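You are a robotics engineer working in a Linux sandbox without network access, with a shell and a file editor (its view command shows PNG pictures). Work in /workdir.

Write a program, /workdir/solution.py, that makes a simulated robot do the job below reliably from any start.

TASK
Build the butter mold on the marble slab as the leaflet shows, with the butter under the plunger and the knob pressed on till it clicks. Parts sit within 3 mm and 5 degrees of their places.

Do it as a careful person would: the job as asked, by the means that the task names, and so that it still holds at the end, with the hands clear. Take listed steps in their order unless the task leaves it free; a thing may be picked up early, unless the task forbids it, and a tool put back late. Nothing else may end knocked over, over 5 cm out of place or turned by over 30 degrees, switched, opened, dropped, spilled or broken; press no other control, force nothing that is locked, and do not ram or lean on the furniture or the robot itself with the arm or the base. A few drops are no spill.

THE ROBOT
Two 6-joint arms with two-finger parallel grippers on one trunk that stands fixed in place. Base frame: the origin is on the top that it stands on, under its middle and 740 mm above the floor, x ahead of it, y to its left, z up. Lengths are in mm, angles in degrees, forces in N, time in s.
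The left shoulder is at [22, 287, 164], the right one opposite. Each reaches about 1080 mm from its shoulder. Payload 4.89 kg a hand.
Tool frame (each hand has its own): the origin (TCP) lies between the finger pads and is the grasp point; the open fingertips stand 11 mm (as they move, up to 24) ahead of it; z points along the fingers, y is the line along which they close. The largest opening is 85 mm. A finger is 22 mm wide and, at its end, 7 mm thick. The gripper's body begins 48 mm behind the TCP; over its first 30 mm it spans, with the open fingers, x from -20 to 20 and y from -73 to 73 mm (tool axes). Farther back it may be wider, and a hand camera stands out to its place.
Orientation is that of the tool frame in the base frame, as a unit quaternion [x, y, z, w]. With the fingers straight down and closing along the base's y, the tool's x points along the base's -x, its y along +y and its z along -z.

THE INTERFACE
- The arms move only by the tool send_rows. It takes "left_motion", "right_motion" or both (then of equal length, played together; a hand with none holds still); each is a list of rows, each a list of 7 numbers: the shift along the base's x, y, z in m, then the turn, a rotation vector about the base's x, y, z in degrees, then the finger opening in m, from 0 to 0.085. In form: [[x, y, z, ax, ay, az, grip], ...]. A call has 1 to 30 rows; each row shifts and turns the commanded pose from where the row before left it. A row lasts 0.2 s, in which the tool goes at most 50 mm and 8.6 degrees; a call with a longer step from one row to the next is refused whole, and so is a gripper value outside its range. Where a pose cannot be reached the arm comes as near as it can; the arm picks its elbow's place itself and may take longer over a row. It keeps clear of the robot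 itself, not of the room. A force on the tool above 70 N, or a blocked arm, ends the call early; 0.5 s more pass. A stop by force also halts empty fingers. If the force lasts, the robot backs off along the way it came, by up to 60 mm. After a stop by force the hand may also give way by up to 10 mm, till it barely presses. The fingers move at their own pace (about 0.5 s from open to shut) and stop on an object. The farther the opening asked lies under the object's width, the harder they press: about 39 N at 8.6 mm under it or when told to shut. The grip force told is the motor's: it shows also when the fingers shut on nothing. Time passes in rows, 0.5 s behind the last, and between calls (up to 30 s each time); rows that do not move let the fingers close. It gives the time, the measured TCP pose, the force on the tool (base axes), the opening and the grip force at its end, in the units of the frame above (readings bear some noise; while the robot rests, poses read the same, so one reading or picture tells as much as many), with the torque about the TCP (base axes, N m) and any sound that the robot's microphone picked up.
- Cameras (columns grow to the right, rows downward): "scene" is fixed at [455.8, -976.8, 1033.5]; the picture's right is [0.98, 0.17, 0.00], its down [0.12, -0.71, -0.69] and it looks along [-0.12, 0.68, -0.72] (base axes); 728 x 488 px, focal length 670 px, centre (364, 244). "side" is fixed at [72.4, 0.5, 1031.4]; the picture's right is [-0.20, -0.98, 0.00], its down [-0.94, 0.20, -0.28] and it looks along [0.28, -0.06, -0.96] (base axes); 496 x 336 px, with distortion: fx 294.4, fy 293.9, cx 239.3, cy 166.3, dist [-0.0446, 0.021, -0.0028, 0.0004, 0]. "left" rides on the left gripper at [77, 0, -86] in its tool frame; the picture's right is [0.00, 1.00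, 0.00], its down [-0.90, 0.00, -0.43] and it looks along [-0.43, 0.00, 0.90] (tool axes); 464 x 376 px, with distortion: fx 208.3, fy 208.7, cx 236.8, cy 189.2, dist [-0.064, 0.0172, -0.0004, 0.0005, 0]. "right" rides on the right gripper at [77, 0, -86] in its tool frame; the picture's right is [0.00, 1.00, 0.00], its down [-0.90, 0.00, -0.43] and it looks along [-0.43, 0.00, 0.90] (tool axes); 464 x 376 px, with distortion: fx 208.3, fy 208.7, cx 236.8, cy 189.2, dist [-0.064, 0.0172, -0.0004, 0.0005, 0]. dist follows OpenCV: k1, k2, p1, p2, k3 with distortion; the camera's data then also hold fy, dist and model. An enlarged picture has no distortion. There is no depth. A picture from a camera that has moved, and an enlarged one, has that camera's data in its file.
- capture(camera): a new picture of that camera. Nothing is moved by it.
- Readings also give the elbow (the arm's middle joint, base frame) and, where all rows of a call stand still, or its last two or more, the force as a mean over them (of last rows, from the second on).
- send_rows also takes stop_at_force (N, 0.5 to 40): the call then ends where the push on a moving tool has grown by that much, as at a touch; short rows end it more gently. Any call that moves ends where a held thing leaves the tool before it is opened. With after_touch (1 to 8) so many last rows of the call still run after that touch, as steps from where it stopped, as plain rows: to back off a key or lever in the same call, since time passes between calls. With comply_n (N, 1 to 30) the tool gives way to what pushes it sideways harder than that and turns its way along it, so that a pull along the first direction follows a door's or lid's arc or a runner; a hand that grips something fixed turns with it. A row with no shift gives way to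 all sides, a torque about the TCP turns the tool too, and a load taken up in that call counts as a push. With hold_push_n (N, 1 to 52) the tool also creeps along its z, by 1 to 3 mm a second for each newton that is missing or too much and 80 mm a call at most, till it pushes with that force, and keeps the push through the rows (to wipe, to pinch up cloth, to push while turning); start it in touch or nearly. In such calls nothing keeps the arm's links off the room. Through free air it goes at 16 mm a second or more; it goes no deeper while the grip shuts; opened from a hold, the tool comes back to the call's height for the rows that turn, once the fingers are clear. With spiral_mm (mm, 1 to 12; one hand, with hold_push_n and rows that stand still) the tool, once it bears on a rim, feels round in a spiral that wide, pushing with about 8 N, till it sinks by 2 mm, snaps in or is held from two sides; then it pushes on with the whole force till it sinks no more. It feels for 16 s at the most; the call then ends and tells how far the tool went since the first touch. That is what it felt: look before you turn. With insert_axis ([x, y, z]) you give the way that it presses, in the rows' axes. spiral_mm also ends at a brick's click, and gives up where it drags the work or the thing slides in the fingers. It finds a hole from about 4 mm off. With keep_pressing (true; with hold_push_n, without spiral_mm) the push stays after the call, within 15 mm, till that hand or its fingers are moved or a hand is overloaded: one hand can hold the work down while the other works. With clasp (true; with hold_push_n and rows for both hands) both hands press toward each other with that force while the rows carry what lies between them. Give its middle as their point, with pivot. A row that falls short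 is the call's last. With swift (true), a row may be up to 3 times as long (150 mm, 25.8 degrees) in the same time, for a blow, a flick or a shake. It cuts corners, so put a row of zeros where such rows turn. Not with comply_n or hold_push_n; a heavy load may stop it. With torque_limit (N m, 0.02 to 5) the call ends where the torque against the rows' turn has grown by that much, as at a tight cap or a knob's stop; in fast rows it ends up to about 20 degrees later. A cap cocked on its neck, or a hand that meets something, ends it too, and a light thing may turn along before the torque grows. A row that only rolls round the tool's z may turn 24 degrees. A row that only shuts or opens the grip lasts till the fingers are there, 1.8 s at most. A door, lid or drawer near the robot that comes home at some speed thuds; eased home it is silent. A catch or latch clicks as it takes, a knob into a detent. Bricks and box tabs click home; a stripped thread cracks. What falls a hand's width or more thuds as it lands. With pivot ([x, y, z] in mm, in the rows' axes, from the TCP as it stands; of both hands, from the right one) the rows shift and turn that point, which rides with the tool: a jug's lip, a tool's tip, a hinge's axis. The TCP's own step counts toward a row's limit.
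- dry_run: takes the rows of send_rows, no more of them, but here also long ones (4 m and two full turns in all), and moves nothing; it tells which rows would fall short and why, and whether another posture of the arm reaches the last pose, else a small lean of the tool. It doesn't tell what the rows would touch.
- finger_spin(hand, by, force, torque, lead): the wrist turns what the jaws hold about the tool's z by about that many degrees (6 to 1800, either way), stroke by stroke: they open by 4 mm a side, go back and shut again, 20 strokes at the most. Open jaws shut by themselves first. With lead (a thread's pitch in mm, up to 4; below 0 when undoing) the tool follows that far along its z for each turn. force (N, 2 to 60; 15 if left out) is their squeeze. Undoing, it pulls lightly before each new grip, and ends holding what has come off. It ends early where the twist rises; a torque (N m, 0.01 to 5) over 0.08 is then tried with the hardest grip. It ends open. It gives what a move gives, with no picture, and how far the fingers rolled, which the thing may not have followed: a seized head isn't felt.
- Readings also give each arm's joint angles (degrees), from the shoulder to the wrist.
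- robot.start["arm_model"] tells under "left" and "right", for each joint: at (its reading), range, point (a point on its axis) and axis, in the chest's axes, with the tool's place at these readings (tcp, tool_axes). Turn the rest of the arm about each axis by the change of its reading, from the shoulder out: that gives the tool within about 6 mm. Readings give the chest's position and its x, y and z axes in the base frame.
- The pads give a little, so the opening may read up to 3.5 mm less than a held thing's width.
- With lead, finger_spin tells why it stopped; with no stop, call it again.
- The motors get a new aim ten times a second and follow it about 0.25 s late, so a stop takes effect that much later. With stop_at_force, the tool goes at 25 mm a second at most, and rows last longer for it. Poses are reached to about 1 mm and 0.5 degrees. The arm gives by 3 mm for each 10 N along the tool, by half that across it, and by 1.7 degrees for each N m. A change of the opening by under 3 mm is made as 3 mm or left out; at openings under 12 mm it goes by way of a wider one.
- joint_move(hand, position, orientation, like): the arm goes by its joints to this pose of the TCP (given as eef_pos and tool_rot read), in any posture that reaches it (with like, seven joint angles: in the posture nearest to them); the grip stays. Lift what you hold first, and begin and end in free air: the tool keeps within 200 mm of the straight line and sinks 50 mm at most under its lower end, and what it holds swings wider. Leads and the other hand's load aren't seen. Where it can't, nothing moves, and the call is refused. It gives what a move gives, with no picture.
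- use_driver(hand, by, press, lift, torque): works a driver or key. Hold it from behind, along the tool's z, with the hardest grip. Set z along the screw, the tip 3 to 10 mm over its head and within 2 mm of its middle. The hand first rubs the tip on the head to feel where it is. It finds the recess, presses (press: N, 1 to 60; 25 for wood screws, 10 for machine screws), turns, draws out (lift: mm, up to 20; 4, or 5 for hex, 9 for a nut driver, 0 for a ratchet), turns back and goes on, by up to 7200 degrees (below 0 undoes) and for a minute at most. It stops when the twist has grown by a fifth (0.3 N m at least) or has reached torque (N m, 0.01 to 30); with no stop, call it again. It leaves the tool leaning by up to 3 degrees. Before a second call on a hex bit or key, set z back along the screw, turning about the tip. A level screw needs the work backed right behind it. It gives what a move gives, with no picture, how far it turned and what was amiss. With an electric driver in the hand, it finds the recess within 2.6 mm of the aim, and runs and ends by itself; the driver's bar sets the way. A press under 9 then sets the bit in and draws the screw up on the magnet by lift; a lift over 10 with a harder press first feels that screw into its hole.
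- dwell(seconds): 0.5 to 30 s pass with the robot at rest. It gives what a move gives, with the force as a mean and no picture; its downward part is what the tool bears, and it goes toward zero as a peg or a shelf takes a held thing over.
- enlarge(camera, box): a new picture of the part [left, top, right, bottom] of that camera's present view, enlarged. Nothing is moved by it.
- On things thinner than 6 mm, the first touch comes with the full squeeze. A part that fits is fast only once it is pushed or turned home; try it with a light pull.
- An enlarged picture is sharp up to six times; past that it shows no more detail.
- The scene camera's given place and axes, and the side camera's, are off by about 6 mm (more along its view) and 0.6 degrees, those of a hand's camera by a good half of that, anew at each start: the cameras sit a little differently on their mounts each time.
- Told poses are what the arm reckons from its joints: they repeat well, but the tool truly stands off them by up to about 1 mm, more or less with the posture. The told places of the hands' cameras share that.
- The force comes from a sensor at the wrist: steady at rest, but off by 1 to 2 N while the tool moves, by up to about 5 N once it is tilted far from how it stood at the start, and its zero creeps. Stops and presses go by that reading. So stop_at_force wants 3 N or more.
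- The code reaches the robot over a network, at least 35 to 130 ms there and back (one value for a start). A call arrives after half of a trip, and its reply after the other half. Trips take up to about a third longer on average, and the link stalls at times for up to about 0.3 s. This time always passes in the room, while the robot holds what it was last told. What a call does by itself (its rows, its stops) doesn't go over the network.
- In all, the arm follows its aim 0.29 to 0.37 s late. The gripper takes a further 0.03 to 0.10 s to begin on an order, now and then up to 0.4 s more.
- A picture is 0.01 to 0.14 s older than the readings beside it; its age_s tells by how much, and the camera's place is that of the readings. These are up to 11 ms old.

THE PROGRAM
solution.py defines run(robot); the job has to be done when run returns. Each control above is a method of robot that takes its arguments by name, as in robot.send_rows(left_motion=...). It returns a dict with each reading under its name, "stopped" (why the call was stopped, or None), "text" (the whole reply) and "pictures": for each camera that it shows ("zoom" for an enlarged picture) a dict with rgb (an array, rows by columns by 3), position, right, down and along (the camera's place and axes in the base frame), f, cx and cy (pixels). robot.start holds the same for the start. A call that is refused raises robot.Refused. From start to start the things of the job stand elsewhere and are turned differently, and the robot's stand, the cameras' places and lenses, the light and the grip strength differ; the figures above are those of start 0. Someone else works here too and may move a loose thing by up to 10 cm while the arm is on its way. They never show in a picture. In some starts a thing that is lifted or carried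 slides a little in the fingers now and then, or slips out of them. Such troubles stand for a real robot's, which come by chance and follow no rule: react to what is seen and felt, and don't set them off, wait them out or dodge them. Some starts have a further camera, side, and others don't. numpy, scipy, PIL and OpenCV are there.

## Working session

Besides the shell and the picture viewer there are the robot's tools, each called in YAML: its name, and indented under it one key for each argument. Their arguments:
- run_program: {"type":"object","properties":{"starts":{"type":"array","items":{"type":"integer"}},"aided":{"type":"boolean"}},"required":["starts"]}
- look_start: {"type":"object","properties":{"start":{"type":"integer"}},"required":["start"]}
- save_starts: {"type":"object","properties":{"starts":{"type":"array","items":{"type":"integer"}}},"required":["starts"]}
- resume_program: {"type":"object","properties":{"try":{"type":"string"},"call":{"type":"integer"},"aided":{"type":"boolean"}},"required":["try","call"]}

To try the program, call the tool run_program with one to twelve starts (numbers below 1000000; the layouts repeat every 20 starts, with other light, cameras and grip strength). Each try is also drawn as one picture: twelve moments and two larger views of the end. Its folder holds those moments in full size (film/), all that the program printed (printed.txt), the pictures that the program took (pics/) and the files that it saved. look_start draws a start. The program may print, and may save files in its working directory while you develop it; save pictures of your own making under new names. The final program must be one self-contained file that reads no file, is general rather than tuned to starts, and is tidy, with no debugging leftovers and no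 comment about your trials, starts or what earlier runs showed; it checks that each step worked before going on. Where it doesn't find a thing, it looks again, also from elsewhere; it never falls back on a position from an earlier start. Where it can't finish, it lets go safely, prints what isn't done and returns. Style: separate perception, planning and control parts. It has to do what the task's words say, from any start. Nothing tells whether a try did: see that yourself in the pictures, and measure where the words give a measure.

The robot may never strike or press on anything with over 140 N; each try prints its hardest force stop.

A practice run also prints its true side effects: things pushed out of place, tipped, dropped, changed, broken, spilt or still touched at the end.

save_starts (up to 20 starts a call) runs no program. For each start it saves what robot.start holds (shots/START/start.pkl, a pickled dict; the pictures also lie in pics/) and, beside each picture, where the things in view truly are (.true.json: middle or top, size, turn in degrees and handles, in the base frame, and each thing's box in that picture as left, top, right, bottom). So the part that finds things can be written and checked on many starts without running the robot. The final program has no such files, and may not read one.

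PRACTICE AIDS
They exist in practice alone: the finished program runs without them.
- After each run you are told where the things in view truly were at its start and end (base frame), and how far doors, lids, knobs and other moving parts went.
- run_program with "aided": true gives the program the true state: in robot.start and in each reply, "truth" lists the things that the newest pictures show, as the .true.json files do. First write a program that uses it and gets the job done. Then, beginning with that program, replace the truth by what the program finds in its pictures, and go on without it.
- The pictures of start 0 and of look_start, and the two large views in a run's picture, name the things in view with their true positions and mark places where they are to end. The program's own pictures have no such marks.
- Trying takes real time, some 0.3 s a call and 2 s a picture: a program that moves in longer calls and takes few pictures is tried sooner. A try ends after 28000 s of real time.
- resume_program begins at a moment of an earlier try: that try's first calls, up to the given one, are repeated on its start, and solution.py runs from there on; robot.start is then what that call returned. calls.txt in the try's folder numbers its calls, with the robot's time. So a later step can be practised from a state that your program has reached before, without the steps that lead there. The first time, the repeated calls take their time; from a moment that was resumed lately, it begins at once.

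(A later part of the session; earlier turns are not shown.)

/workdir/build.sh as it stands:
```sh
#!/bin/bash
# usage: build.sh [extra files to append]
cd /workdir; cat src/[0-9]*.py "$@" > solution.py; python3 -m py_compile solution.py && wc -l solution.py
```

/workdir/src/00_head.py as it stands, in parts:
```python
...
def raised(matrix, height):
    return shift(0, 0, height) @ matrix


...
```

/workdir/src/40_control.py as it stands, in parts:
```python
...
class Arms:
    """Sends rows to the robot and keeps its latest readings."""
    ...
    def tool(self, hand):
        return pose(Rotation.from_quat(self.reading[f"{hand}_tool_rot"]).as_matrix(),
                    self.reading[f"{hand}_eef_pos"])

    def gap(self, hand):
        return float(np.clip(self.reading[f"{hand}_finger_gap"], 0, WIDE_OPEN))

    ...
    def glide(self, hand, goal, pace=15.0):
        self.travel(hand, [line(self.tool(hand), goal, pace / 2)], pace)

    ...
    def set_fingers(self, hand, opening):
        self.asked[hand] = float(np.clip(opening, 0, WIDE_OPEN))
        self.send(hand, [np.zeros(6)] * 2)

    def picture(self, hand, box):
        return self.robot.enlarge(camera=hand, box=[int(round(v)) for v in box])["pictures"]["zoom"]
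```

```bash
cd /workdir && cut -c1-170 runs/010_start25/printed.txt | head -120
```

```text
[  8     9]   fit slab 0.86 [327.   59.8  14. ] [97.1 -0.   0. ] # 1 0.4s
[ 30    50]   fit rack 0.40 [350.1 339.2  10. ] [88.5  0.   0. ] # 2 0.8s
[ 31    50]   fit rack 0.26 [ 346.9 -185.8   10. ] [90.1  0.   0. ] # 3 0.7s
[ 33    50]   fit rack 0.21 [ 346.8 -185.    10. ] [90.1  0.   0. ] # 4 0.8s
[ 36    55]   fit rack 0.23 [ 347.  -185.9   10. ] [90.1  0.   0. ] # 5 0.9s
[ 37    55]   fit rack 0.26 [345.2 339.9  10. ] [88.4  0.  -0. ] # 6 0.8s
[ 40    59]   fit rack 0.17 [ 346.8 -185.2   10. ] [90.1  0.   0. ] # 7 0.9s
[ 41    59]   fit rack 0.26 [341.8 343.5  10. ] [91.3  0.  -0. ] # 8 0.7s
[ 44    63]   fit rack 0.22 [ 346.4 -186.5   10. ] [90.1  0.   0. ] # 9 0.8s
[ 45    63]   fit rack 0.45 [349.8 340.3  10. ] [88.5  0.   0. ] # 10 0.8s
[ 48    67]   fit tray 0.58 [ 347.  -194.3    9. ] [-90.  -0.  -0.] # 11 0.5s
[ 51    70]   fit first long board 0.90 [430.5 336.9  36.5] [88.5  0.   0.3] # 12 0.5s
[ 52    70]   fit first long board 0.92 [322.4 339.6  36.2] [88.5 -0.   0.1] # 13 0.4s
[ 54    70]   fit second long board 0.89 [430.4 336.7  36.5] [88.4 -0.   0. ] # 14 0.5s
[ 56    70]   fit first short board 0.77 [377.1 338.2  39.9] [88.5 -0.2 -0.4] # 15 0.6s
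[ 57    70]   fit first short board 0.24 [ 269.7 -142.1   40. ] [42.6 10.8  1.3] # 16 0.4s
[ 58    70]   fit first short board 0.72 [270.3 341.2  39.9] [88.6 -1.  -6. ] # 17 0.7s
[ 59    70]   fit first short board 0.68 [270.2 341.1  39.8] [88.5 -0.2 -5.9] # 18 0.7s
[ 61    70]   fit second short board 0.33 [ 265.7 -141.3   40. ] [ 30.8   6.9 -24.5] # 19 0.5s
[ 62    70]   fit second short board 0.73 [270.3 341.3  39.9] [88.6 -0.9 -6. ] # 20 0.8s
[ 63    70]   fit second short board 0.73 [270.3 341.1  39.9] [88.5 -0.4 -6. ] # 21 0.7s
[ 65    70]   fit butter 0.96 [ 427.6 -166.3   21.7] [141.1  -0.1   0.6] # 22 0.3s
[ 67    70]   fit plunger 0.28 [ 138.8 -546.6   23.8] [178.3  -2.3 105.8] # 23 0.6s
[ 68    70]   fit plunger 0.88 [ 442.9 -291.8   39.9] [77.2  0.1  0. ] # 24 0.4s
[ 70    70]   fit yoke 0.95 [ 240.1 -272.9   12.7] [106.5   1.    1. ] # 25 0.4s
[ 72    70]   fit knob 0.93 [ 294.4 -119.2   24.1] [ 0.2  0.2 -1.1] # 26 0.3s
[ 74    70] plan_pick ('left', 'second long board', array([430., 337.,  59.]), 'lean', np.float64(0.0), 'open', 30) 0.5s
[ 80    95]   fit second long board 0.93 [429.7 336.8  37.1] [88.5  0.  -0. ] # 27 0.9s
[ 80    95] plan_pick ('left', 'second long board', array([430., 337.,  60.]), 'lean', np.float64(0.0), 'open', 30) 0.3s
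[ 81    98]   fingers left 30 gap 30.0 N 0.1
[ 84   108]   fit second long board 0.95 [429.7 336.6  37.2] [88.5 -0.2  0.5] # 28 0.1s
[ 85   110]   feel left free left [-0.16  0.61 -0.39] F [-0.1  0.   0. ]  []
[ 87   113]   fingers left 0 gap 10.0 N 27.5
[ 91   128]   fingers right 85.0 gap 85.0 N 0.1
[ 94   133]   measure second long board 0.91 off [ 0.92 -0.36 43.98 -0.63  0.15  0.26] # 29
[ 96   137]   feel left free left [ 0.37 -0.18 -0.18] F [-0.2  0.2 -0.4]  []
[ 98   137]   measure second long board 0.91 off [-0.03  0.2  12.38  0.3  -0.04  0.38] # 30
[101   138]   measure second long board 0.91 off [-0.27 -0.07 11.94  0.1  -0.18 -0.13] # 31
[102   140]   feel left free left [-0.19  0.3  -2.34] F [-1.8  0.5  7.4]  []
[103   142]   fingers left 30.0 gap 30.5 N 0.1
[106   144]   measure second long board 0.91 off [ 0.18  0.59  0.17  0.35 -0.04 -0.07] # 32
[116   163]   fit first long board 0.94 [321.8 339.5  36.8] [88.5  0.  -0.1] # 33 0.8s
[116   163] plan_pick ('left', 'first long board', array([322., 340.,  60.]), 'lean', np.float64(0.0), 'open', 30) 0.2s
[117   166]   fingers left 30 gap 30.5 N 0.1
[119   172]   fit first long board 0.92 [322.  339.9  37. ] [88.5 -0.6  0. ] # 34 0.1s
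[120   175]   feel left free left [ 0.67 -0.68  0.04] F [-0.5  0.1  0.3]  []
[122   177]   fingers left 0 gap 10.0 N 26.5
[126   194]   fingers right 85.0 gap 85.0 N 0.0
[129   200]   measure first long board 0.92 off [ 2.22  0.96 43.33 -0.01 -0.14  0.46] # 35
[131   204]   feel left free left [-0.01  0.27 -0.53] F [-0.3 -0.1  0. ]  []
[133   204]   measure first long board 0.88 off [ 0.5   0.14 12.28 -0.01 -0.27 -0.11] # 36
[141   211]   measure first long board 0.91 off [ 0.81 -0.4  11.94  0.39 -0.09 -0.11] # 37
[149   218]   measure first long board 0.87 off [-0.61 -0.38 11.83  0.02 -0.15 -0.15] # 38
[157   225]   measure first long board 0.91 off [ 0.29  0.53 11.8   0.57 -0.03 -0.05] # 39
[163   232]   feel left free left [ 0.05  0.25 -2.1 ] F [-1.1  1.1  3.9]  []
[164   233]   fingers left 30.0 gap 30.5 N 0.1
[167   235]   measure first long board 0.90 off [ 0.28  0.56 -0.21  0.44 -0.08 -0.02] # 40
[172   248] plan_pick ('left', 'first short board', array([377., 338.,  51.]), 'lean', np.float64(0.0), 'open', 30) 0.4s
[178   260]   fit first short board 0.76 [375.3 338.4  40.8] [88.5  0.1  0. ] # 41 0.6s
[178   260] plan_pick ('left', 'first short board', array([375., 338.,  52.]), 'lean', np.float64(0.0), 'open', 30) 0.2s
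[179   262]   fingers left 30 gap 30.5 N 0.1
[182   273]   fit first short board 0.70 [376.  339.   40.7] [88.7 -0.4  0. ] # 42 0.2s
[183   277]   feel left free left [ 0.27  0.29 -0.47] F [-0.4  0.2  0.1]  []
[184   278]   fingers left 0 gap 10.0 N 27.2
[187   286]   fingers right 85.0 gap 85.0 N 0.1
[190   291]   measure first short board 0.77 off [ 0.89  0.28 88.04  0.63 -0.1   0.28] # 43
[191   294]   feel left free left [0.18 0.51 0.16] F [0.  0.  0.3]  []
[193   294]   measure first short board 0.75 off [-0.01 -0.51 55.97  0.23 -0.23 -0.39] # 44
[201   301]   measure first short board 0.75 off [-0.28 -0.5  56.4  -0.04  0.18 -0.21] # 45
[209   308]   measure first short board 0.76 off [ 0.07  0.45 56.41  0.    0.18 -0.39] # 46
[217   315]   measure first short board 0.75 off [ 0.19  0.56 55.46 -0.31  0.01 -0.34] # 47
[224   326]   feel left free left [ 0.1  -0.22 -1.86] F [-0.7  1.3  7.6]  []
[225   328]   fingers left 30.0 gap 30.0 N 0.2
[228   330]   measure first short board 0.63 off [-0.   -0.43  0.08 -0.57  0.01 -0.57] # 48
[238   350]   fit second short board 0.60 [267.1 340.9  40.9] [88.5  0.1 -0. ] # 49 1.1s
[238   350] plan_pick ('left', 'second short board', array([267., 339.,  52.]), 'lean', np.float64(10.0), 'open', 30) 0.3s
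[239   353]   fingers left 30 gap 30.0 N 0.0
[242   361]   fit second short board 0.67 [268.1 341.6  41.4] [88.5 -0.2  0.1] # 50 0.3s
[243   365]   feel left free left [0.25 0.05 0.1 ] F [ 0.6 -0.9  0.6]  []
[244   366]   fingers left 0 gap 10.0 N 27.1
[247   376]   fingers right 85.0 gap 85.0 N 0.0
[250   381]   measure second short board 0.84 off [ 1.83  0.77 88.06  0.47  0.06  0.32] # 51
[252   385]   feel left free left [ 0.08 -0.12 -0.27] F [-0.6  0.1  0.3]  []
[254   385]   measure second short board 0.81 off [-0.36  0.16 56.12 -0.06  0.33 -0.12] # 52
[262   392]   measure second short board 0.81 off [ 0.36 -0.43 55.77  0.12 -0.1  -0.07] # 53
[270   399]   measure second short board 0.80 off [-0.07 -0.6  55.85  0.08 -0.23 -0.13] # 54
[278   407]   measure second short board 0.79 off [-0.15 -0.75 56.34 -0.09  0.16  0.22] # 55
[285   418]   feel left free left [-0.35  0.2  -2.34] F [-0.6  0.4  3.5]  []
[286   419]   fingers left 30.0 gap 30.0 N 0.0
[289   421]   measure second short board 0.66 off [ 0.33 -0.04 -0.06  0.23  0.02  0.48] # 56
[299   439]   fit butter 0.98 [ 427.2 -166.7   23.7] [141.1   0.   -0.1] # 57 0.4s
[299   439] plan_pick ('right', 'butter', array([ 427., -167.,   47.]), 'lean', np.float64(0.0), 'open', 68) 0.3s
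[300   441]   fingers right 68 gap 68.0 N 0.0
[302   447]   fit butter 0.96 [ 427.2 -167.3   23.8] [141.1  -0.4   0.1] # 58 0.1s
[303   450]   feel right free left [-0.34  0.64 -0.31] F [-0.4  0.2  0.5]  []
[305   452]   fingers right 45 gap 46.4 N 3.2
      >> send_rows stopped in row 24 (right hand): the held thing left the tool; the commanded pose is now the measured one ['heard: thud', 'stopped in row 24 (right hand
butter: the right hand did not get where it was sent
[309   465]   fingers left 85.0 gap 85.0 N 0.0
[312   468]   measure butter 0.00 off [  2.93  -6.85 105.47 -14.84  10.09   3.01] # 59
butter: the butter is not seen in the fingers
[314   473]   fingers left 85.0 gap 85.0 N 0.0
[317   477]   measure butter 0.00 off [  3.06  -5.88 106.49 -11.7    9.12   1.77] # 60
butter: the butter is not seen in the fingers
```

View /workdir/runs/010_start25/film.png

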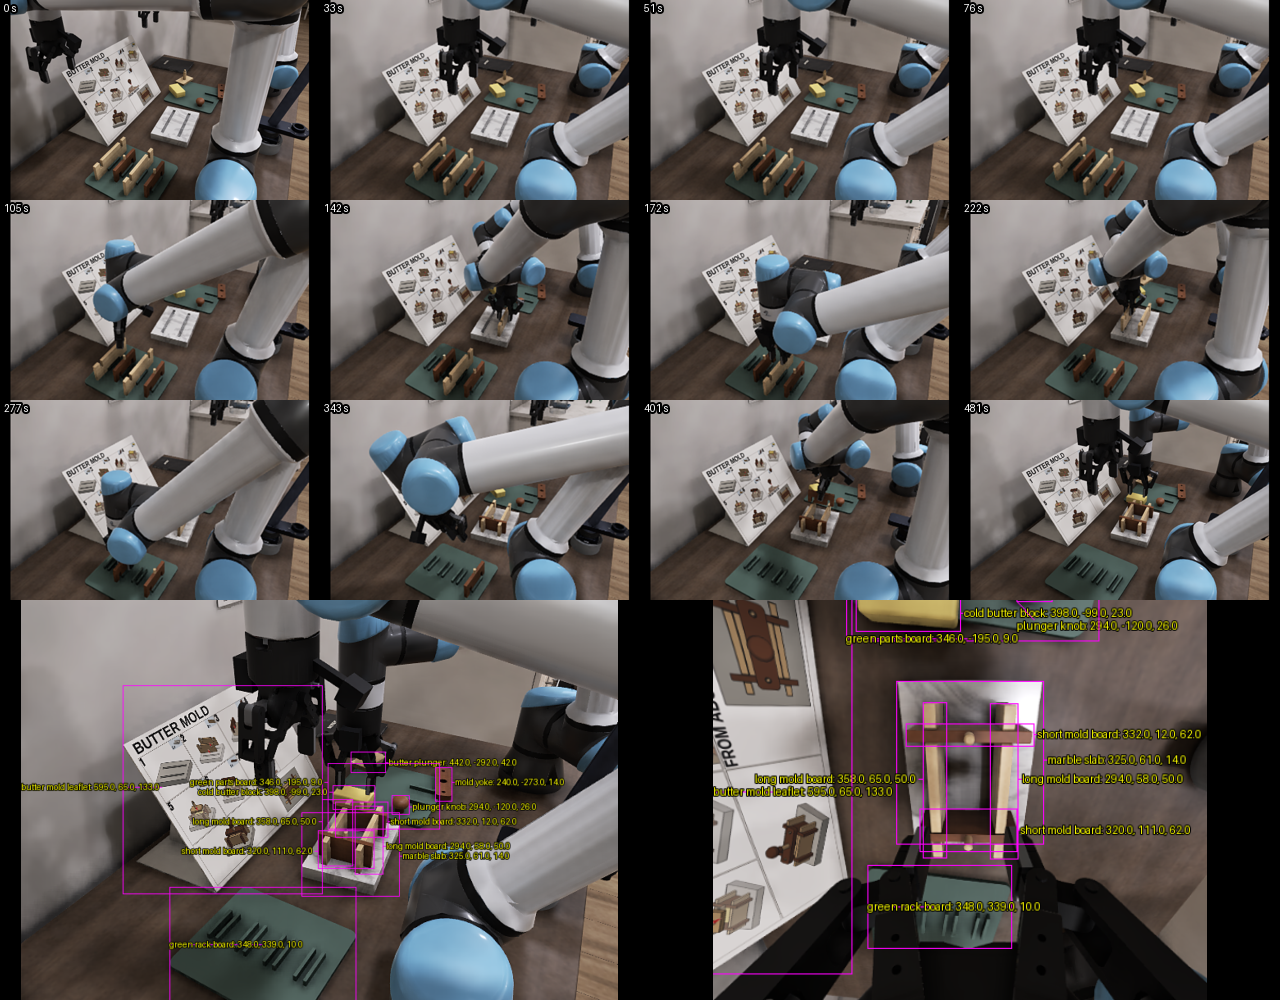

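```bash
cd /workdir && sed -n '300,308p' runs/010_start25/calls.txt && cat > dev/exp3.py <<'E'


def run(robot):
    arms = Arms(robot)
    for o in (45, 42, 39, 34):
        arms.set_fingers('right', o); print(o, arms.gap('right'), arms.reading['right_gripper_force'])
        r = robot.dwell(seconds=2); print('   later', r['right_finger_gap'], r['right_gripper_force'])
        arms.set_fingers('right', 68)
        cv2.imwrite(f'b{o}.png', arms.picture('right', [130, 150, 340, 320])['rgb'][..., ::-1])
    print(arms.text)
    arms.set_fingers('right', 45); print(45, arms.gap('right'), arms.reading['right_gripper_force'])
    arms.set_fingers('right', 68)
    arms.glide('right', raised(arms.tool('right'), 60))
    cv2.imwrite('b_end.png', arms.picture('right', [150, 120, 320, 260])['rgb'][..., ::-1])
E
./build.sh dev/exp3.py
```

```text
300 440.9 s send_rows
301 447.1 s send_rows
302 447.1 s enlarge
303 449.9 s send_rows
304 450.9 s send_rows
305 452.2 s send_rows
306 453.9 s send_rows
307 459.2 s send_rows
308 463.4 s send_rows
1638 solution.py
```

resume_program:
  try: "010_start25"
  call: 304

```text
start 25: the program ran to its end; ended at 479 s after 20 calls; force stops 0; side effects: mold butter broken; picture: runs/011_start25/film.png
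truly, at the start (base frame, mm): marble slab middle [325.0, 61.0, 14.0], turned -83.0 degrees; long mold board middle [430.0, 337.0, 38.0], turned -92.0 degrees; short mold board middle [376.0, 339.0, 42.0], turned -92.0 degrees; long mold board middle [322.0, 340.0, 38.0], turned -92.0 degrees; short mold board middle [268.0, 342.0, 42.0], turned -92.0 degrees; cold butter block middle [427.0, -167.0, 23.0], turned -39.0 degrees; butter plunger middle [442.0, -292.0, 42.0], turned 77.0 degrees; mold yoke middle [240.0, -273.0, 14.0], turned -73.0 degrees; plunger knob middle [294.0, -120.0, 26.0], turned 36.0 degrees; butter mold leaflet middle [595.0, 65.0, 133.0], turned -89.0 degrees; green rack board middle [349.0, 339.0, 10.0], turned -92.0 degrees; ball of twine middle [626.0, 610.0, 35.0], turned -160.0 degrees; green parts board middle [346.0, -195.0, 9.0], turned -90.0 degrees
truly, at the end (base frame, mm): marble slab middle [325.0, 61.0, 14.0], turned -83.0 degrees; long mold board middle [294.0, 58.0, 50.0], turned 97.0 degrees; short mold board middle [320.0, 111.0, 62.0], turned -174.0 degrees; long mold board middle [358.0, 65.0, 50.0], turned 97.0 degrees; short mold board middle [332.0, 12.0, 62.0], turned -173.0 degrees; cold butter block middle [427.0, -166.0, 23.0], turned -39.0 degrees; butter plunger middle [442.0, -292.0, 42.0], turned 77.0 degrees; mold yoke middle [240.0, -273.0, 14.0], turned -73.0 degrees; plunger knob middle [294.0, -120.0, 26.0], turned 36.0 degrees; green parts board middle [346.0, -195.0, 9.0], turned -90.0 degrees; butter mold leaflet middle [595.0, 65.0, 133.0], turned -89.0 degrees; notebook middle [581.0, -450.0, 7.0], turned -86.0 degrees; green rack board middle [348.0, 339.0, 10.0], turned -92.0 degrees
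45 46.4 3.0
   later 46.4 3.2
42 44.8 8.7
   later 44.8 9.3
39 44.0 14.0
   later 44.0 14.6
34 40.0 15.6
   later 40.0 17.2
clock: 474.2
left_eef_pos: [300.0, 329.4, 349.8]
left_tool_rot: [-0.001, 1.0, 0.002, 0.001]
left_contact_force: [-0.4, -0.4, 0.4]
left_mean force: [-0.25, -0.41, 0.19]
left_torque: [0.06, -0.08, -0.02]
left_finger_gap: 30.0
left_gripper_force: 0.1
left_joint angles: [-10.6, -38.1, 0.0, 114.3, 76.4, 90.2, -10.5]
left_elbow: [-196.0, 365.0, 499.0]
right_eef_pos: [427.2, -166.5, 48.3]
right_tool_rot: [0.33, 0.944, -0.001, -0.002]
right_contact_force: [-0.1, 0.7, 0.6]
right_mean force: [-0.14, 0.66, 0.74]
right_torque: [-0.11, 0.01, -0.05]
right_finger_gap: 68.3
right_gripper_force: 0.0
right_joint angles: [17.1, 9.0, 0.0, 129.4, 138.2, 89.9, 55.6]
right_elbow: [120.9, -394.0, 584.0]
right joints allow a turn about the tool's z of: [120.0, -230.0]
chest position: [0.1, -0.1, 163.9]
chest axes: [[1.0, 0.0, 0.0], [0.0, 1.0, 0.0], [0.0, 0.0, 1.0]]
45 45.6 0.0
```

```bash
cd /workdir; ls; ls src dev runs; wc -l src/*; cat build.sh; cat src/00_head.py src/10_models.py
```

```text
__pycache__
build.sh
dev
mont.py
pics
runs
shots
solution.py
src
start0
summ.py
dev:
cal9.pkl
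col0.py
col1.py
cols.pkl
dbg.py
dims.py
dims2.py
dims3.py
exp2.py
exp3.py
fit0.py
gather1.py
gather2.py
h.py
kin0.py
mounts.pkl
selfc.py
show.py
t1.py
t2.py
t3.py
t4.py
t5.py
t6.py
t7.py
t8.py
t9.py

runs:
002_start0
003_start9
004_start0
005_start9
006_start7
007_start20
007_start24
007_start28
007_start37
008_start21
008_start22
008_start23
008_start25
008_start26
008_start29
008_start30
008_start31
008_start33
008_start35
008_start36
008_start39
010_start25
011_start25

src:
00_head.py
10_models.py
20_perception.py
30_planning.py
40_control.py
50_job.py
   92 src/00_head.py
  401 src/10_models.py
  367 src/20_perception.py
  368 src/30_planning.py
   79 src/40_control.py
  317 src/50_job.py
 1624 total
#!/bin/bash
# usage: build.sh [extra files to append]
cd /workdir; cat src/[0-9]*.py "$@" > solution.py; python3 -m py_compile solution.py && wc -l solution.py
"""Builds the butter mold on the marble slab, in the order of the leaflet.

Parts of this file:
  geometry    rigid poses
  models      the shapes of the parts, the fixtures and the gripper, and the leaflet's steps
  perception  finds things in the hand cameras' pictures by colour, then fits their edges
  planning    arm kinematics, collision checks, routes, viewpoints, grasps and handovers
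  control     moves, grips and pictures
  job         picks, places and checks each part, and recovers where something went wrong

Lengths are in mm, angles in degrees, forces in N. A pose is a 4 x 4 matrix.
"""
import functools
import itertools
from dataclasses import dataclass, field

import cv2
import numpy as np
from scipy.spatial import ConvexHull
from scipy.spatial.transform import Rotation


class Trouble(Exception):
    """A step did not go as planned; it may be tried again after a fresh look."""


# ======================================================================================
# Geometry
# ======================================================================================

def pose(rotation=np.eye(3), position=(0, 0, 0)):
    matrix = np.eye(4)
    matrix[:3, :3], matrix[:3, 3] = rotation, position
    return matrix


def shift(x, y, z):
    return pose(position=(x, y, z))


def turn(axis, degrees):
    return pose(Rotation.from_euler(axis, degrees, degrees=True).as_matrix())


def twist(six):
    """The pose of a shift and a rotation vector."""
    return pose(Rotation.from_rotvec(six[3:], degrees=True).as_matrix(), six[:3])


def untwist(matrix):
    return np.r_[matrix[:3, 3], Rotation.from_matrix(matrix[:3, :3]).as_rotvec(degrees=True)]


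def inverse(matrix):
    return pose(matrix[:3, :3].T, -matrix[:3, :3].T @ matrix[:3, 3])


def apply(matrix, points):
    return np.asarray(points, float) @ matrix[:3, :3].T + matrix[:3, 3]


def length(vectors):
    return np.linalg.norm(vectors, axis=-1)


def unit(vectors):
    return vectors / np.maximum(length(vectors), 1e-9)[..., None]


def angle(a, b):
    return np.degrees(np.arccos(np.clip((unit(a) * unit(b)).sum(-1), -1, 1)))


def heading(matrix):
    return np.degrees(np.arctan2(matrix[1, 0], matrix[0, 0]))


def raised(matrix, height):
    return shift(0, 0, height) @ matrix


def line(start, end, step=8.0):
    """Poses from start to end; a degree of turn counts as three millimetres."""
    change = untwist(inverse(start) @ end)
    count = int(np.ceil(max(length(change[:3]), 3 * length(change[3:]), 1e-3) / step))
    return np.array([start @ twist(change * part) for part in np.linspace(0, 1, count + 1)])


UP = np.array([0.0, 0.0, 1.0])
DOWN = turn("y", 180)


# ======================================================================================
# Models
# ======================================================================================

class Solid:
    """A convex piece of a shape."""

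    def __init__(self, rings, colour=None):
        points = np.concatenate(rings)
        hull = ConvexHull(points)
        self.corners = points[hull.vertices]
        self.faces = points[hull.simplices]
        self.planes = np.unique(hull.equations.round(3), axis=0)
        self.low, self.high = points.min(0), points.max(0)
        self.colour = colour

    def inside(self):
        """Points well inside, on a grid."""
        counts = np.ceil((self.high - self.low) / 9).astype(int)
        axes = [low + (high - low) * (np.arange(n) + 0.5) / n
                for low, high, n in zip(self.low, self.high, counts)]
        grid = np.array(list(itertools.product(*axes)))
        return grid[self.distance(grid, 1) < -2]

    def distance(self, points, horizon):
        """A lower bound of each point's distance, below zero inside."""
        result = length(points - points.clip(self.low, self.high))
        near = result < horizon
        by_planes = (points[near] @ self.planes[:, :3].T + self.planes[:, 3]).max(1)
        result[near] = np.where(result[near] > 0, np.maximum(result[near], by_planes), by_planes)
        return result

    def hides(self, points, eye, swell):
        """Which points have this solid, grown by swell, between them and the eye."""
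        middle, rays = (self.low + self.high) / 2, eye - points
        near = length(np.cross(middle - points, unit(rays))) < length(self.high - middle) + 2
        height = points[near] @ self.planes[:, :3].T + self.planes[:, 3] - swell
        slope = rays[near] @ self.planes[:, :3].T
        crossing = -height / np.where(np.abs(slope) < 1e-9, 1e-9, slope)
        entering = slope <= -1e-9
        near[near] = (np.where(entering, crossing, 0).max(1).clip(min=0)
                      < np.where(entering, 1, crossing).min(1).clip(max=1))
        return near


@dataclass(eq=False)
class Grip:
    """A way to hold a part: the tool's pose in the part's frame."""
    tool: np.ndarray
    width: float
    cost: float


class Shape:
    """A rigid body: convex solids that hide and collide, and the edges that pictures show."""

    def __init__(self, solids, edges=None, symmetries=(np.eye(4),), rests=(np.eye(4),), grips=()):
        self.solids, self.symmetries, self.rests, self.grips = solids, symmetries, rests, grips
        self.colour = solids[0].colour
        self.corners = np.concatenate([solid.corners for solid in solids])
        self.centre = (self.corners.min(0) + self.corners.max(0)) / 2
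        self.radius = length(self.corners - self.centre).max()
        if edges is not None:
            counts = np.maximum(1, (length(edges[:, 1] - edges[:, 0]) / 2.5).round()).astype(int)
            parts = np.concatenate([(np.arange(n) + 0.5) / n for n in counts])[:, None]
            start, end, self.left, self.right = np.repeat(edges, counts, 0).transpose(1, 0, 2)
            self.marks, self.tangents = start + parts * (end - start), unit(end - start)
            self.sharp = angle(self.left, self.right) > 42

    def skin(self):
        """Points all over the surface, for collision checks."""
        points = []
        for a, b, c in np.concatenate([solid.faces for solid in self.solids]):
            n = int(max(length(b - a), length(c - a), length(c - b)) / 5) + 1
            i, j = np.array([(i, j) for i in range(n + 1) for j in range(n + 1 - i)]).T / n
            points.append(a + np.outer(i, b - a) + np.outer(j, c - a))
        points = np.concatenate([self.corners] + points)
        return points[np.unique(np.floor(points / 7), axis=0, return_index=True)[1]]


@dataclass(eq=False)
class Thing:
    name: str
    shape: Shape
    pose: np.ndarray

    @property
    def centre(self):
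        return apply(self.pose, self.shape.centre)

    @property
    def corners(self):
        return apply(self.pose, self.shape.corners)

    def distance(self, points, horizon):
        """A lower bound of each point's distance; it is tight up to the horizon."""
        result = length(points - self.centre) - self.shape.radius
        near = result < horizon
        if near.any():
            local = apply(inverse(self.pose), points[near])
            result[near] = np.min([s.distance(local, horizon) for s in self.shape.solids], axis=0)
        return result

    def hides(self, points, eye, swell):
        hidden = length(np.cross(self.centre - points, unit(eye - points))) < self.shape.radius + 2
        if hidden.any():
            into = inverse(self.pose)
            local, eye = apply(into, points[hidden]), apply(into, eye)
            hidden[hidden] = np.any([s.hides(local, eye, swell) for s in self.shape.solids], axis=0)
        return hidden

    def nearest(self, wanted):
        """Of the poses that look like the wanted one, the one least turned from this thing's."""
        return max((wanted @ same for same in self.shape.symmetries),
                   key=lambda option: np.sum(option[:3, :3] * self.pose[:3, :3]))

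    def deviation(self, wanted):
        """How far the middle is from the wanted pose (mm) and how far it is turned (degrees)."""
        distance = length(self.centre - apply(wanted, self.shape.centre))
        if self.shape is KNOB:
            return distance, angle(self.pose[:3, 2], wanted[:3, 2])
        return distance, length(untwist(inverse(self.nearest(wanted)) @ self.pose)[3:])


def rectangle(size_x, size_y, radius=0.0, at=(0, 0)):
    corners = np.array([[1, 1], [-1, 1], [-1, -1], [1, -1]]) * (
        np.array([size_x, size_y]) / 2 - radius) + at
    if not radius:
        return corners
    arcs = np.radians(np.linspace(0, 90, 5) + 90 * np.arange(4)[:, None])
    return (corners[:, None] + radius * np.dstack([np.cos(arcs), np.sin(arcs)])).reshape(-1, 2)


def prism(outline, *heights):
    return [np.c_[outline, np.full(len(outline), z)] for z in heights]


def lathe(profile, x=0.0):
    arc = np.radians(np.arange(0, 360, 12))
    return [np.c_[x + r * np.cos(arc), r * np.sin(arc), np.full(len(arc), z)] for r, z in profile]


def block(xs, ys, zs):
    return [np.array(list(itertools.product(xs, ys, zs)), float)]


def plank(half_outline):
    """A board 10 mm thick, standing in the xz plane, from the right half of its outline."""
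    x, z = np.array(half_outline + [(-x, z) for x, z in half_outline[::-1]], float).T
    return [np.c_[x, np.full(len(x), y), z] for y in (5, -5)]


def edges_of(rings, hollow=False):
    """Edges of the surface through the rings: start, end and the normals of both faces."""
    rings = np.array(rings)
    onward = np.roll(rings, -1, 1)
    across = onward - rings
    walls = unit(np.cross(across[:-1] + across[1:], rings[1:] - rings[:-1])) * (-1 if hollow else 1)
    cap = np.broadcast_to(unit(np.cross(rings[0], onward[0]).sum(0)), rings[:1].shape)
    faces = np.concatenate([-cap, walls, cap])
    around = np.stack([rings, onward, faces[:-1], faces[1:]], 2)
    along = np.stack([rings[:-1], rings[1:], walls, np.roll(walls, 1, 1)], 2)
    return np.concatenate([around, along]).reshape(-1, 4, 3)


def fingertip_reach(opening):
    """How far the fingertips stand ahead of the TCP; the fingers swing on links of 57 mm."""
    return np.sqrt(57.1 ** 2 - (opening / 2 - 4.9) ** 2) - 32.4


def grips(width, point, depth, leans, frame=np.eye(4), cost=0.0):
    """Grips that close along the frame's y, come from its +z and end depth beyond the point."""
    return [Grip(shift(*point) @ frame @ turn("y", lean) @ DOWN @ turn("z", flip)
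                 @ shift(0, 0, depth - fingertip_reach(width)), width, cost + abs(lean) / 10)
            for lean in leans for flip in (0, 180)]


def spread(limit, step):
    return np.arange(-limit, limit + 1, step)


def half_turns(axes, centre=(0, 0, 0)):
    """The identity and the half turns about the given axes through the centre."""
    there = shift(*centre)
    return [np.eye(4)] + [there @ turn(axis, 180) @ inverse(there) for axis in axes]


def mirrored(some_grips, symmetries):
    return [Grip(same @ grip.tool, grip.width, grip.cost)
            for same in symmetries for grip in some_grips]


def board_grips(half_length, height, offsets):
    """By the faces from above; a fallen board also by its ends or across its height."""
    found = []
    for x in offsets:
        found += grips(10, (x, 0, height - 16), 16, spread(50, 10), cost=abs(x) / 8)
    spare = grips(10, (half_length - 12, 0, height / 2), 10, spread(60, 20), turn("y", 90), 8)
    for x in (0, half_length - 12):
        spare += grips(10, (x, 0, 12), 10, spread(60, 20), turn("y", 180), 8)
    for x in (0, half_length - 9, -half_length + 9, half_length / 2.5, -half_length / 2.5):
        spare += grips(height, (x, 0, height / 2), 3, spread(45, 15), turn("x", 90), 8)
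    return found + mirrored(spare, half_turns("z"))


def make_long_board():
    outline = plank([(75, 0), (75, 60), (55.5, 60), (55.5, 34), (44.5, 34), (44.5, 60)])
    pieces = [((-75, 75), (0, 34)), ((-44.5, 44.5), (0, 60)), ((55.5, 75), (0, 60)),
              ((-75, -55.5), (0, 60))]
    return Shape([Solid(block(xs, (-5, 5), zs), "light") for xs, zs in pieces], edges_of(outline),
                 half_turns("z"), [np.eye(4), turn("x", 90)], board_grips(75, 60, (0, -20, 20)))


def make_short_board():
    outline = plank([(26.5, 0), (26.5, 26), (37.5, 26), (37.5, 0), (52, 0), (52, 52)])
    pieces = [((-52, 52), (26, 52)), ((-26.5, 26.5), (0, 52)), ((37.5, 52), (0, 52)),
              ((-52, -37.5), (0, 52))]
    peg = lathe([(4, 52), (4, 67), (3, 68)])
    solids = [Solid(block(xs, (-5, 5), zs), "dark") for xs, zs in pieces] + [Solid(peg, "light")]
    return Shape(solids, np.r_[edges_of(outline), edges_of(peg)], half_turns("z"),
                 [np.eye(4), turn("x", 90)], board_grips(52, 52, (0, -8, 8)))


def make_butter():
    rounding = [(4 - 4 * np.sin(a), 4 - 4 * np.cos(a)) for a in np.radians([15, 45, 75, 90])]
    levels = rounding + [(inset, 30 - z) for inset, z in rounding[::-1]]
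    rings = [prism(rectangle(84 - 2 * inset, 48 - 2 * inset, 4 - inset), z)[0]
             for inset, z in levels]
    symmetries = half_turns("xyz", (0, 0, 15))
    ways = grips(48, (0, 0, 24), 7, (0,))
    for x in (-15, 0, 15):
        ways += grips(48, (x, 0, 24), 7, spread(30, 15), cost=1 + abs(x) / 10)
    ways += grips(48, (32, 0, 15), 8, spread(45, 15), turn("y", 90), 8)
    for x in (-28, 0, 28):
        ways += grips(30, (x, 14, 15), 8, spread(45, 15), turn("x", -90), 8)
    return Shape([Solid(rings, "butter")], edges_of(rings), symmetries,
                 [np.eye(4), turn("x", 90), turn("y", 90)], mirrored(ways, symmetries))


def make_plunger():
    pieces = [prism(rectangle(88, 52), 0, 11), lathe([(8, 11), (8, 55.5), (6.5, 57)]),
              lathe([(5, 57), (5, 65.5), (3.5, 67)])]
    ways = []
    for yaw in (0, 90, 45, 135):
        ways += grips(16, (0, 0, 42), 14, spread(105, 15), turn("z", yaw), 1.0 * (yaw % 90 > 0))
    for x in (-32, 0, 32):
        ways += grips(52, (x, 0, 5), 4, spread(45, 15), turn("y", 180), 10)
    for x in (-32, 32):
        ways += grips(52, (x, 0, 6), 4, spread(45, 15), cost=10)
        ways += grips(11, (x, 0, 5.5), 8, spread(45, 15), turn("y", 90 * np.sign(x))
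                      @ turn("z", 90), 10)
    return Shape([Solid(rings, "light") for rings in pieces],
                 np.concatenate([edges_of(rings) for rings in pieces]), half_turns("z"),
                 [np.eye(4), turn("x", 108), turn("y", 125)], ways)


def make_yoke():
    body = prism(rectangle(132, 36, 8), 0, 12)
    holes = [lathe([(r, 0), (r, 12)], x) for r, x in ((8.9, 0), (4.65, -50), (4.65, 50))]
    symmetries = half_turns("xyz", (0, 0, 6))
    ways = []
    for x in (0, 12, 25, 38, 50):
        ways += grips(36, (x, 0, 6), 4, (0,), cost=x / 12)
        for lean in (-55, -45, -35, -25, -12, 12, 25, 35, 45, 55):
            corner = 9 * np.sin(np.radians(abs(lean)))
            ways += grips(36, (x, 0, 6), (4.5 - corner) / np.cos(np.radians(lean)), (lean,),
                          cost=1 + x / 12)
        ways += grips(12, (x, 8, 6), 8, spread(45, 15), turn("x", -90), 10)
    ways += grips(36, (54, 0, 6), 10, spread(20, 20), turn("y", 90), 10)
    return Shape([Solid(body, "dark")],
                 np.concatenate([edges_of(body)] + [edges_of(hole, True) for hole in holes]),
                 symmetries, [np.eye(4), turn("x", 90)], mirrored(ways, symmetries))


def make_knob():
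    head = lathe([(10.5, 12), (17.5, 16), (19, 22), (19, 27), (15, 33), (7, 36)])
    neck = lathe([(10.5, 0), (10.5, 12)])
    socket = edges_of(lathe([(6.4, 0), (5.2, 1.2)]), True)[:30]
    symmetries = [turn("z", yaw) for yaw in range(0, 360, 15)]
    ways = grips(38, (0, 0, 24), 10, np.arange(-165, 181, 15))
    return Shape([Solid(head, "dark"), Solid(neck, "dark")],
                 np.r_[edges_of(head), edges_of(neck), socket], symmetries,
                 [np.eye(4), turn("x", 75), turn("x", 180)], mirrored(ways, symmetries[:12]))


def make_slab():
    body = prism(rectangle(190, 140), 0, 28)
    grooves = [edges_of(prism(rectangle(151.6, 11.2, at=(0, y)), 20, 28), True) for y in (-32, 32)]
    return Shape([Solid(body, "white")], np.concatenate([edges_of(body)] + grooves),
                 half_turns("z"))


def make_green_board(width, ribs, rib_top):
    pieces = [prism(rectangle(width, 230, 12), 0, 8)] + [prism(rib, 8, rib_top) for rib in ribs]
    return Shape([Solid(rings, "green") for rings in pieces],
                 np.concatenate([edges_of(rings) for rings in pieces]))


@functools.lru_cache(maxsize=None)
def gripper(opening, with_housing=True):
    """The gripper in the tool frame; without its housing, what its own camera sees of it."""
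    half, tip = opening / 2, fingertip_reach(opening)
    knuckle_y, knuckle_z = 64 + opening / 9, -66 - opening / 5
    pieces = [block((-20, 20), (-26, 26), (-48,)) + block((-22, 22), (-43, 43), (-78, -100))]
    for side in (1, -1):
        pieces.append(block((-11, 11), (side * half, side * (half + 7.5)), (tip - 38, tip)))
        pieces.append(block((-9, 9), (side * (half + 2), side * (half + 14)), (tip - 42, tip - 6)))
        pieces.append(block((-14, 14), (side * (half + 2), side * (half + 22)), (tip - 39,))
                      + block((-19.5, 19.5), (side * (half + 1), side * (half + 16)), (tip - 47,))
                      + block((-19.5, 19.5), (side * 7, side * 20), (-88,))
                      + block((-14, 14), (side * knuckle_y,), (knuckle_z - 6, knuckle_z + 6)))
    if with_housing:
        pieces += [[ring[::3] for ring in lathe([(40, -150), (40, -97)])],
                   block((-58, -36), (-16, 16), (-122, -84)),
                   block((64, 103), (-16, 16), (-118, -79)),
                   block((36, 70), (-9, 9), (-124, -98))]
    return Shape([Solid(rings) for rings in pieces])


@functools.lru_cache(maxsize=None)
def rod(radius, span):
    return Shape([Solid([ring[::3] for ring in lathe([(radius, -20), (radius, span + 20)])])])


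LONG, SHORT, BUTTER = make_long_board(), make_short_board(), make_butter()
PLUNGER, YOKE, KNOB, SLAB = make_plunger(), make_yoke(), make_knob(), make_slab()
TRAY = make_green_board(220, [rectangle(8, 60, at=(x, -70)) for x in (-30, 30)], 18)
RACK = make_green_board(200, [rectangle(60, 6, at=(0, y + side)) for y in (-81, -27, 27, 81)
                              for side in (-8.8, 8.8)], 20)
# The leaflet's frame lies in the middle of its front foot, with x toward the wall.
LEAFLET = Shape([Solid(block((-3, 196), (-215, 215), (0,))
                       + block((145, 160), (-215, 215), (268,)))])
CAMERA_POST = Shape([Solid(block((-120, 75), (-60, 60), (0, 150))),
                     Solid(block((-400, 25), (-30, 30), (150,))
                           + block((-400, -100), (-30, 30), (900,)))])
CAMERA = pose(Rotation.from_matrix(np.array([[0, 1, 0], [-0.902, 0, -0.431],
                                             [-0.431, 0, 0.902]]).T).as_matrix(), (77, 0, -86))


@dataclass(frozen=True, eq=False)
class Step:
    """A part and its place in the slab's frame.

    It first engages entry above that place. The guides are points of earlier steps' parts,
    in the slab's frame, that it has to meet wherever they truly are.
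    """
    name: str
    shape: Shape
    place: np.ndarray
    entry: float
    guides: tuple = ()


WALLS = ((0, (0, 32, 75)), (1, (0, -32, 75)), (2, (50, 0, 75)), (3, (-50, 0, 75)))
STEPS = (
    Step("first long board", LONG, shift(0, 32, 20), 8),
    Step("second long board", LONG, shift(0, -32, 20), 8),
    Step("first short board", SHORT, shift(50, 0, 28) @ turn("z", 90), 52,
         ((0, (50, 32, 70)), (1, (50, -32, 70)))),
    Step("second short board", SHORT, shift(-50, 0, 28) @ turn("z", 90), 52,
         ((0, (-50, 32, 70)), (1, (-50, -32, 70)))),
    Step("butter", BUTTER, shift(0, 0, 28), 52, WALLS),
    Step("plunger", PLUNGER, shift(0, 0, 58), 22, WALLS),
    Step("yoke", YOKE, shift(0, 0, 80), 45, ((2, (50, 0, 92)), (3, (-50, 0, 92)))),
    Step("knob", KNOB, shift(0, 0, 115), 10, ((5, (0, 0, 122)),)),
)


class Scene:
    """What is known of the table: the things on it, and the parts that are built in so far."""

    def __init__(self):
        self.things = [Thing("camera post", CAMERA_POST, np.eye(4))]
        self.built = []
        self.slab = Thing("slab", SLAB, np.eye(4))
        self.wall = 700.0

    @property
    def mold(self):
        return [self.slab] + self.built

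    def loose(self, shape):
        return [thing for thing in self.things if thing.shape is shape and thing not in self.built]

    def seat(self, step):
        """The pose that the step's part has to take, given where its guides truly are."""
        wanted = self.slab.pose @ step.place
        if not step.guides:
            return wanted
        meant = apply(self.slab.pose, [point for _, point in step.guides])
        found = np.array([apply(self.built[index].pose @ inverse(self.built[index].nearest(
            self.slab.pose @ STEPS[index].place)), point)
            for (index, _), point in zip(step.guides, meant)])
        before, after = ((points - points.mean(0)) @ [1, 1j, 0] for points in (meant, found))
        yaw = np.angle(np.vdot(before, after), deg=True) if len(meant) == 2 else 0
        return (shift(*found.mean(0)[:2], 0) @ turn("z", yaw) @ shift(*-meant.mean(0)[:2], 0)
                @ wanted)
```

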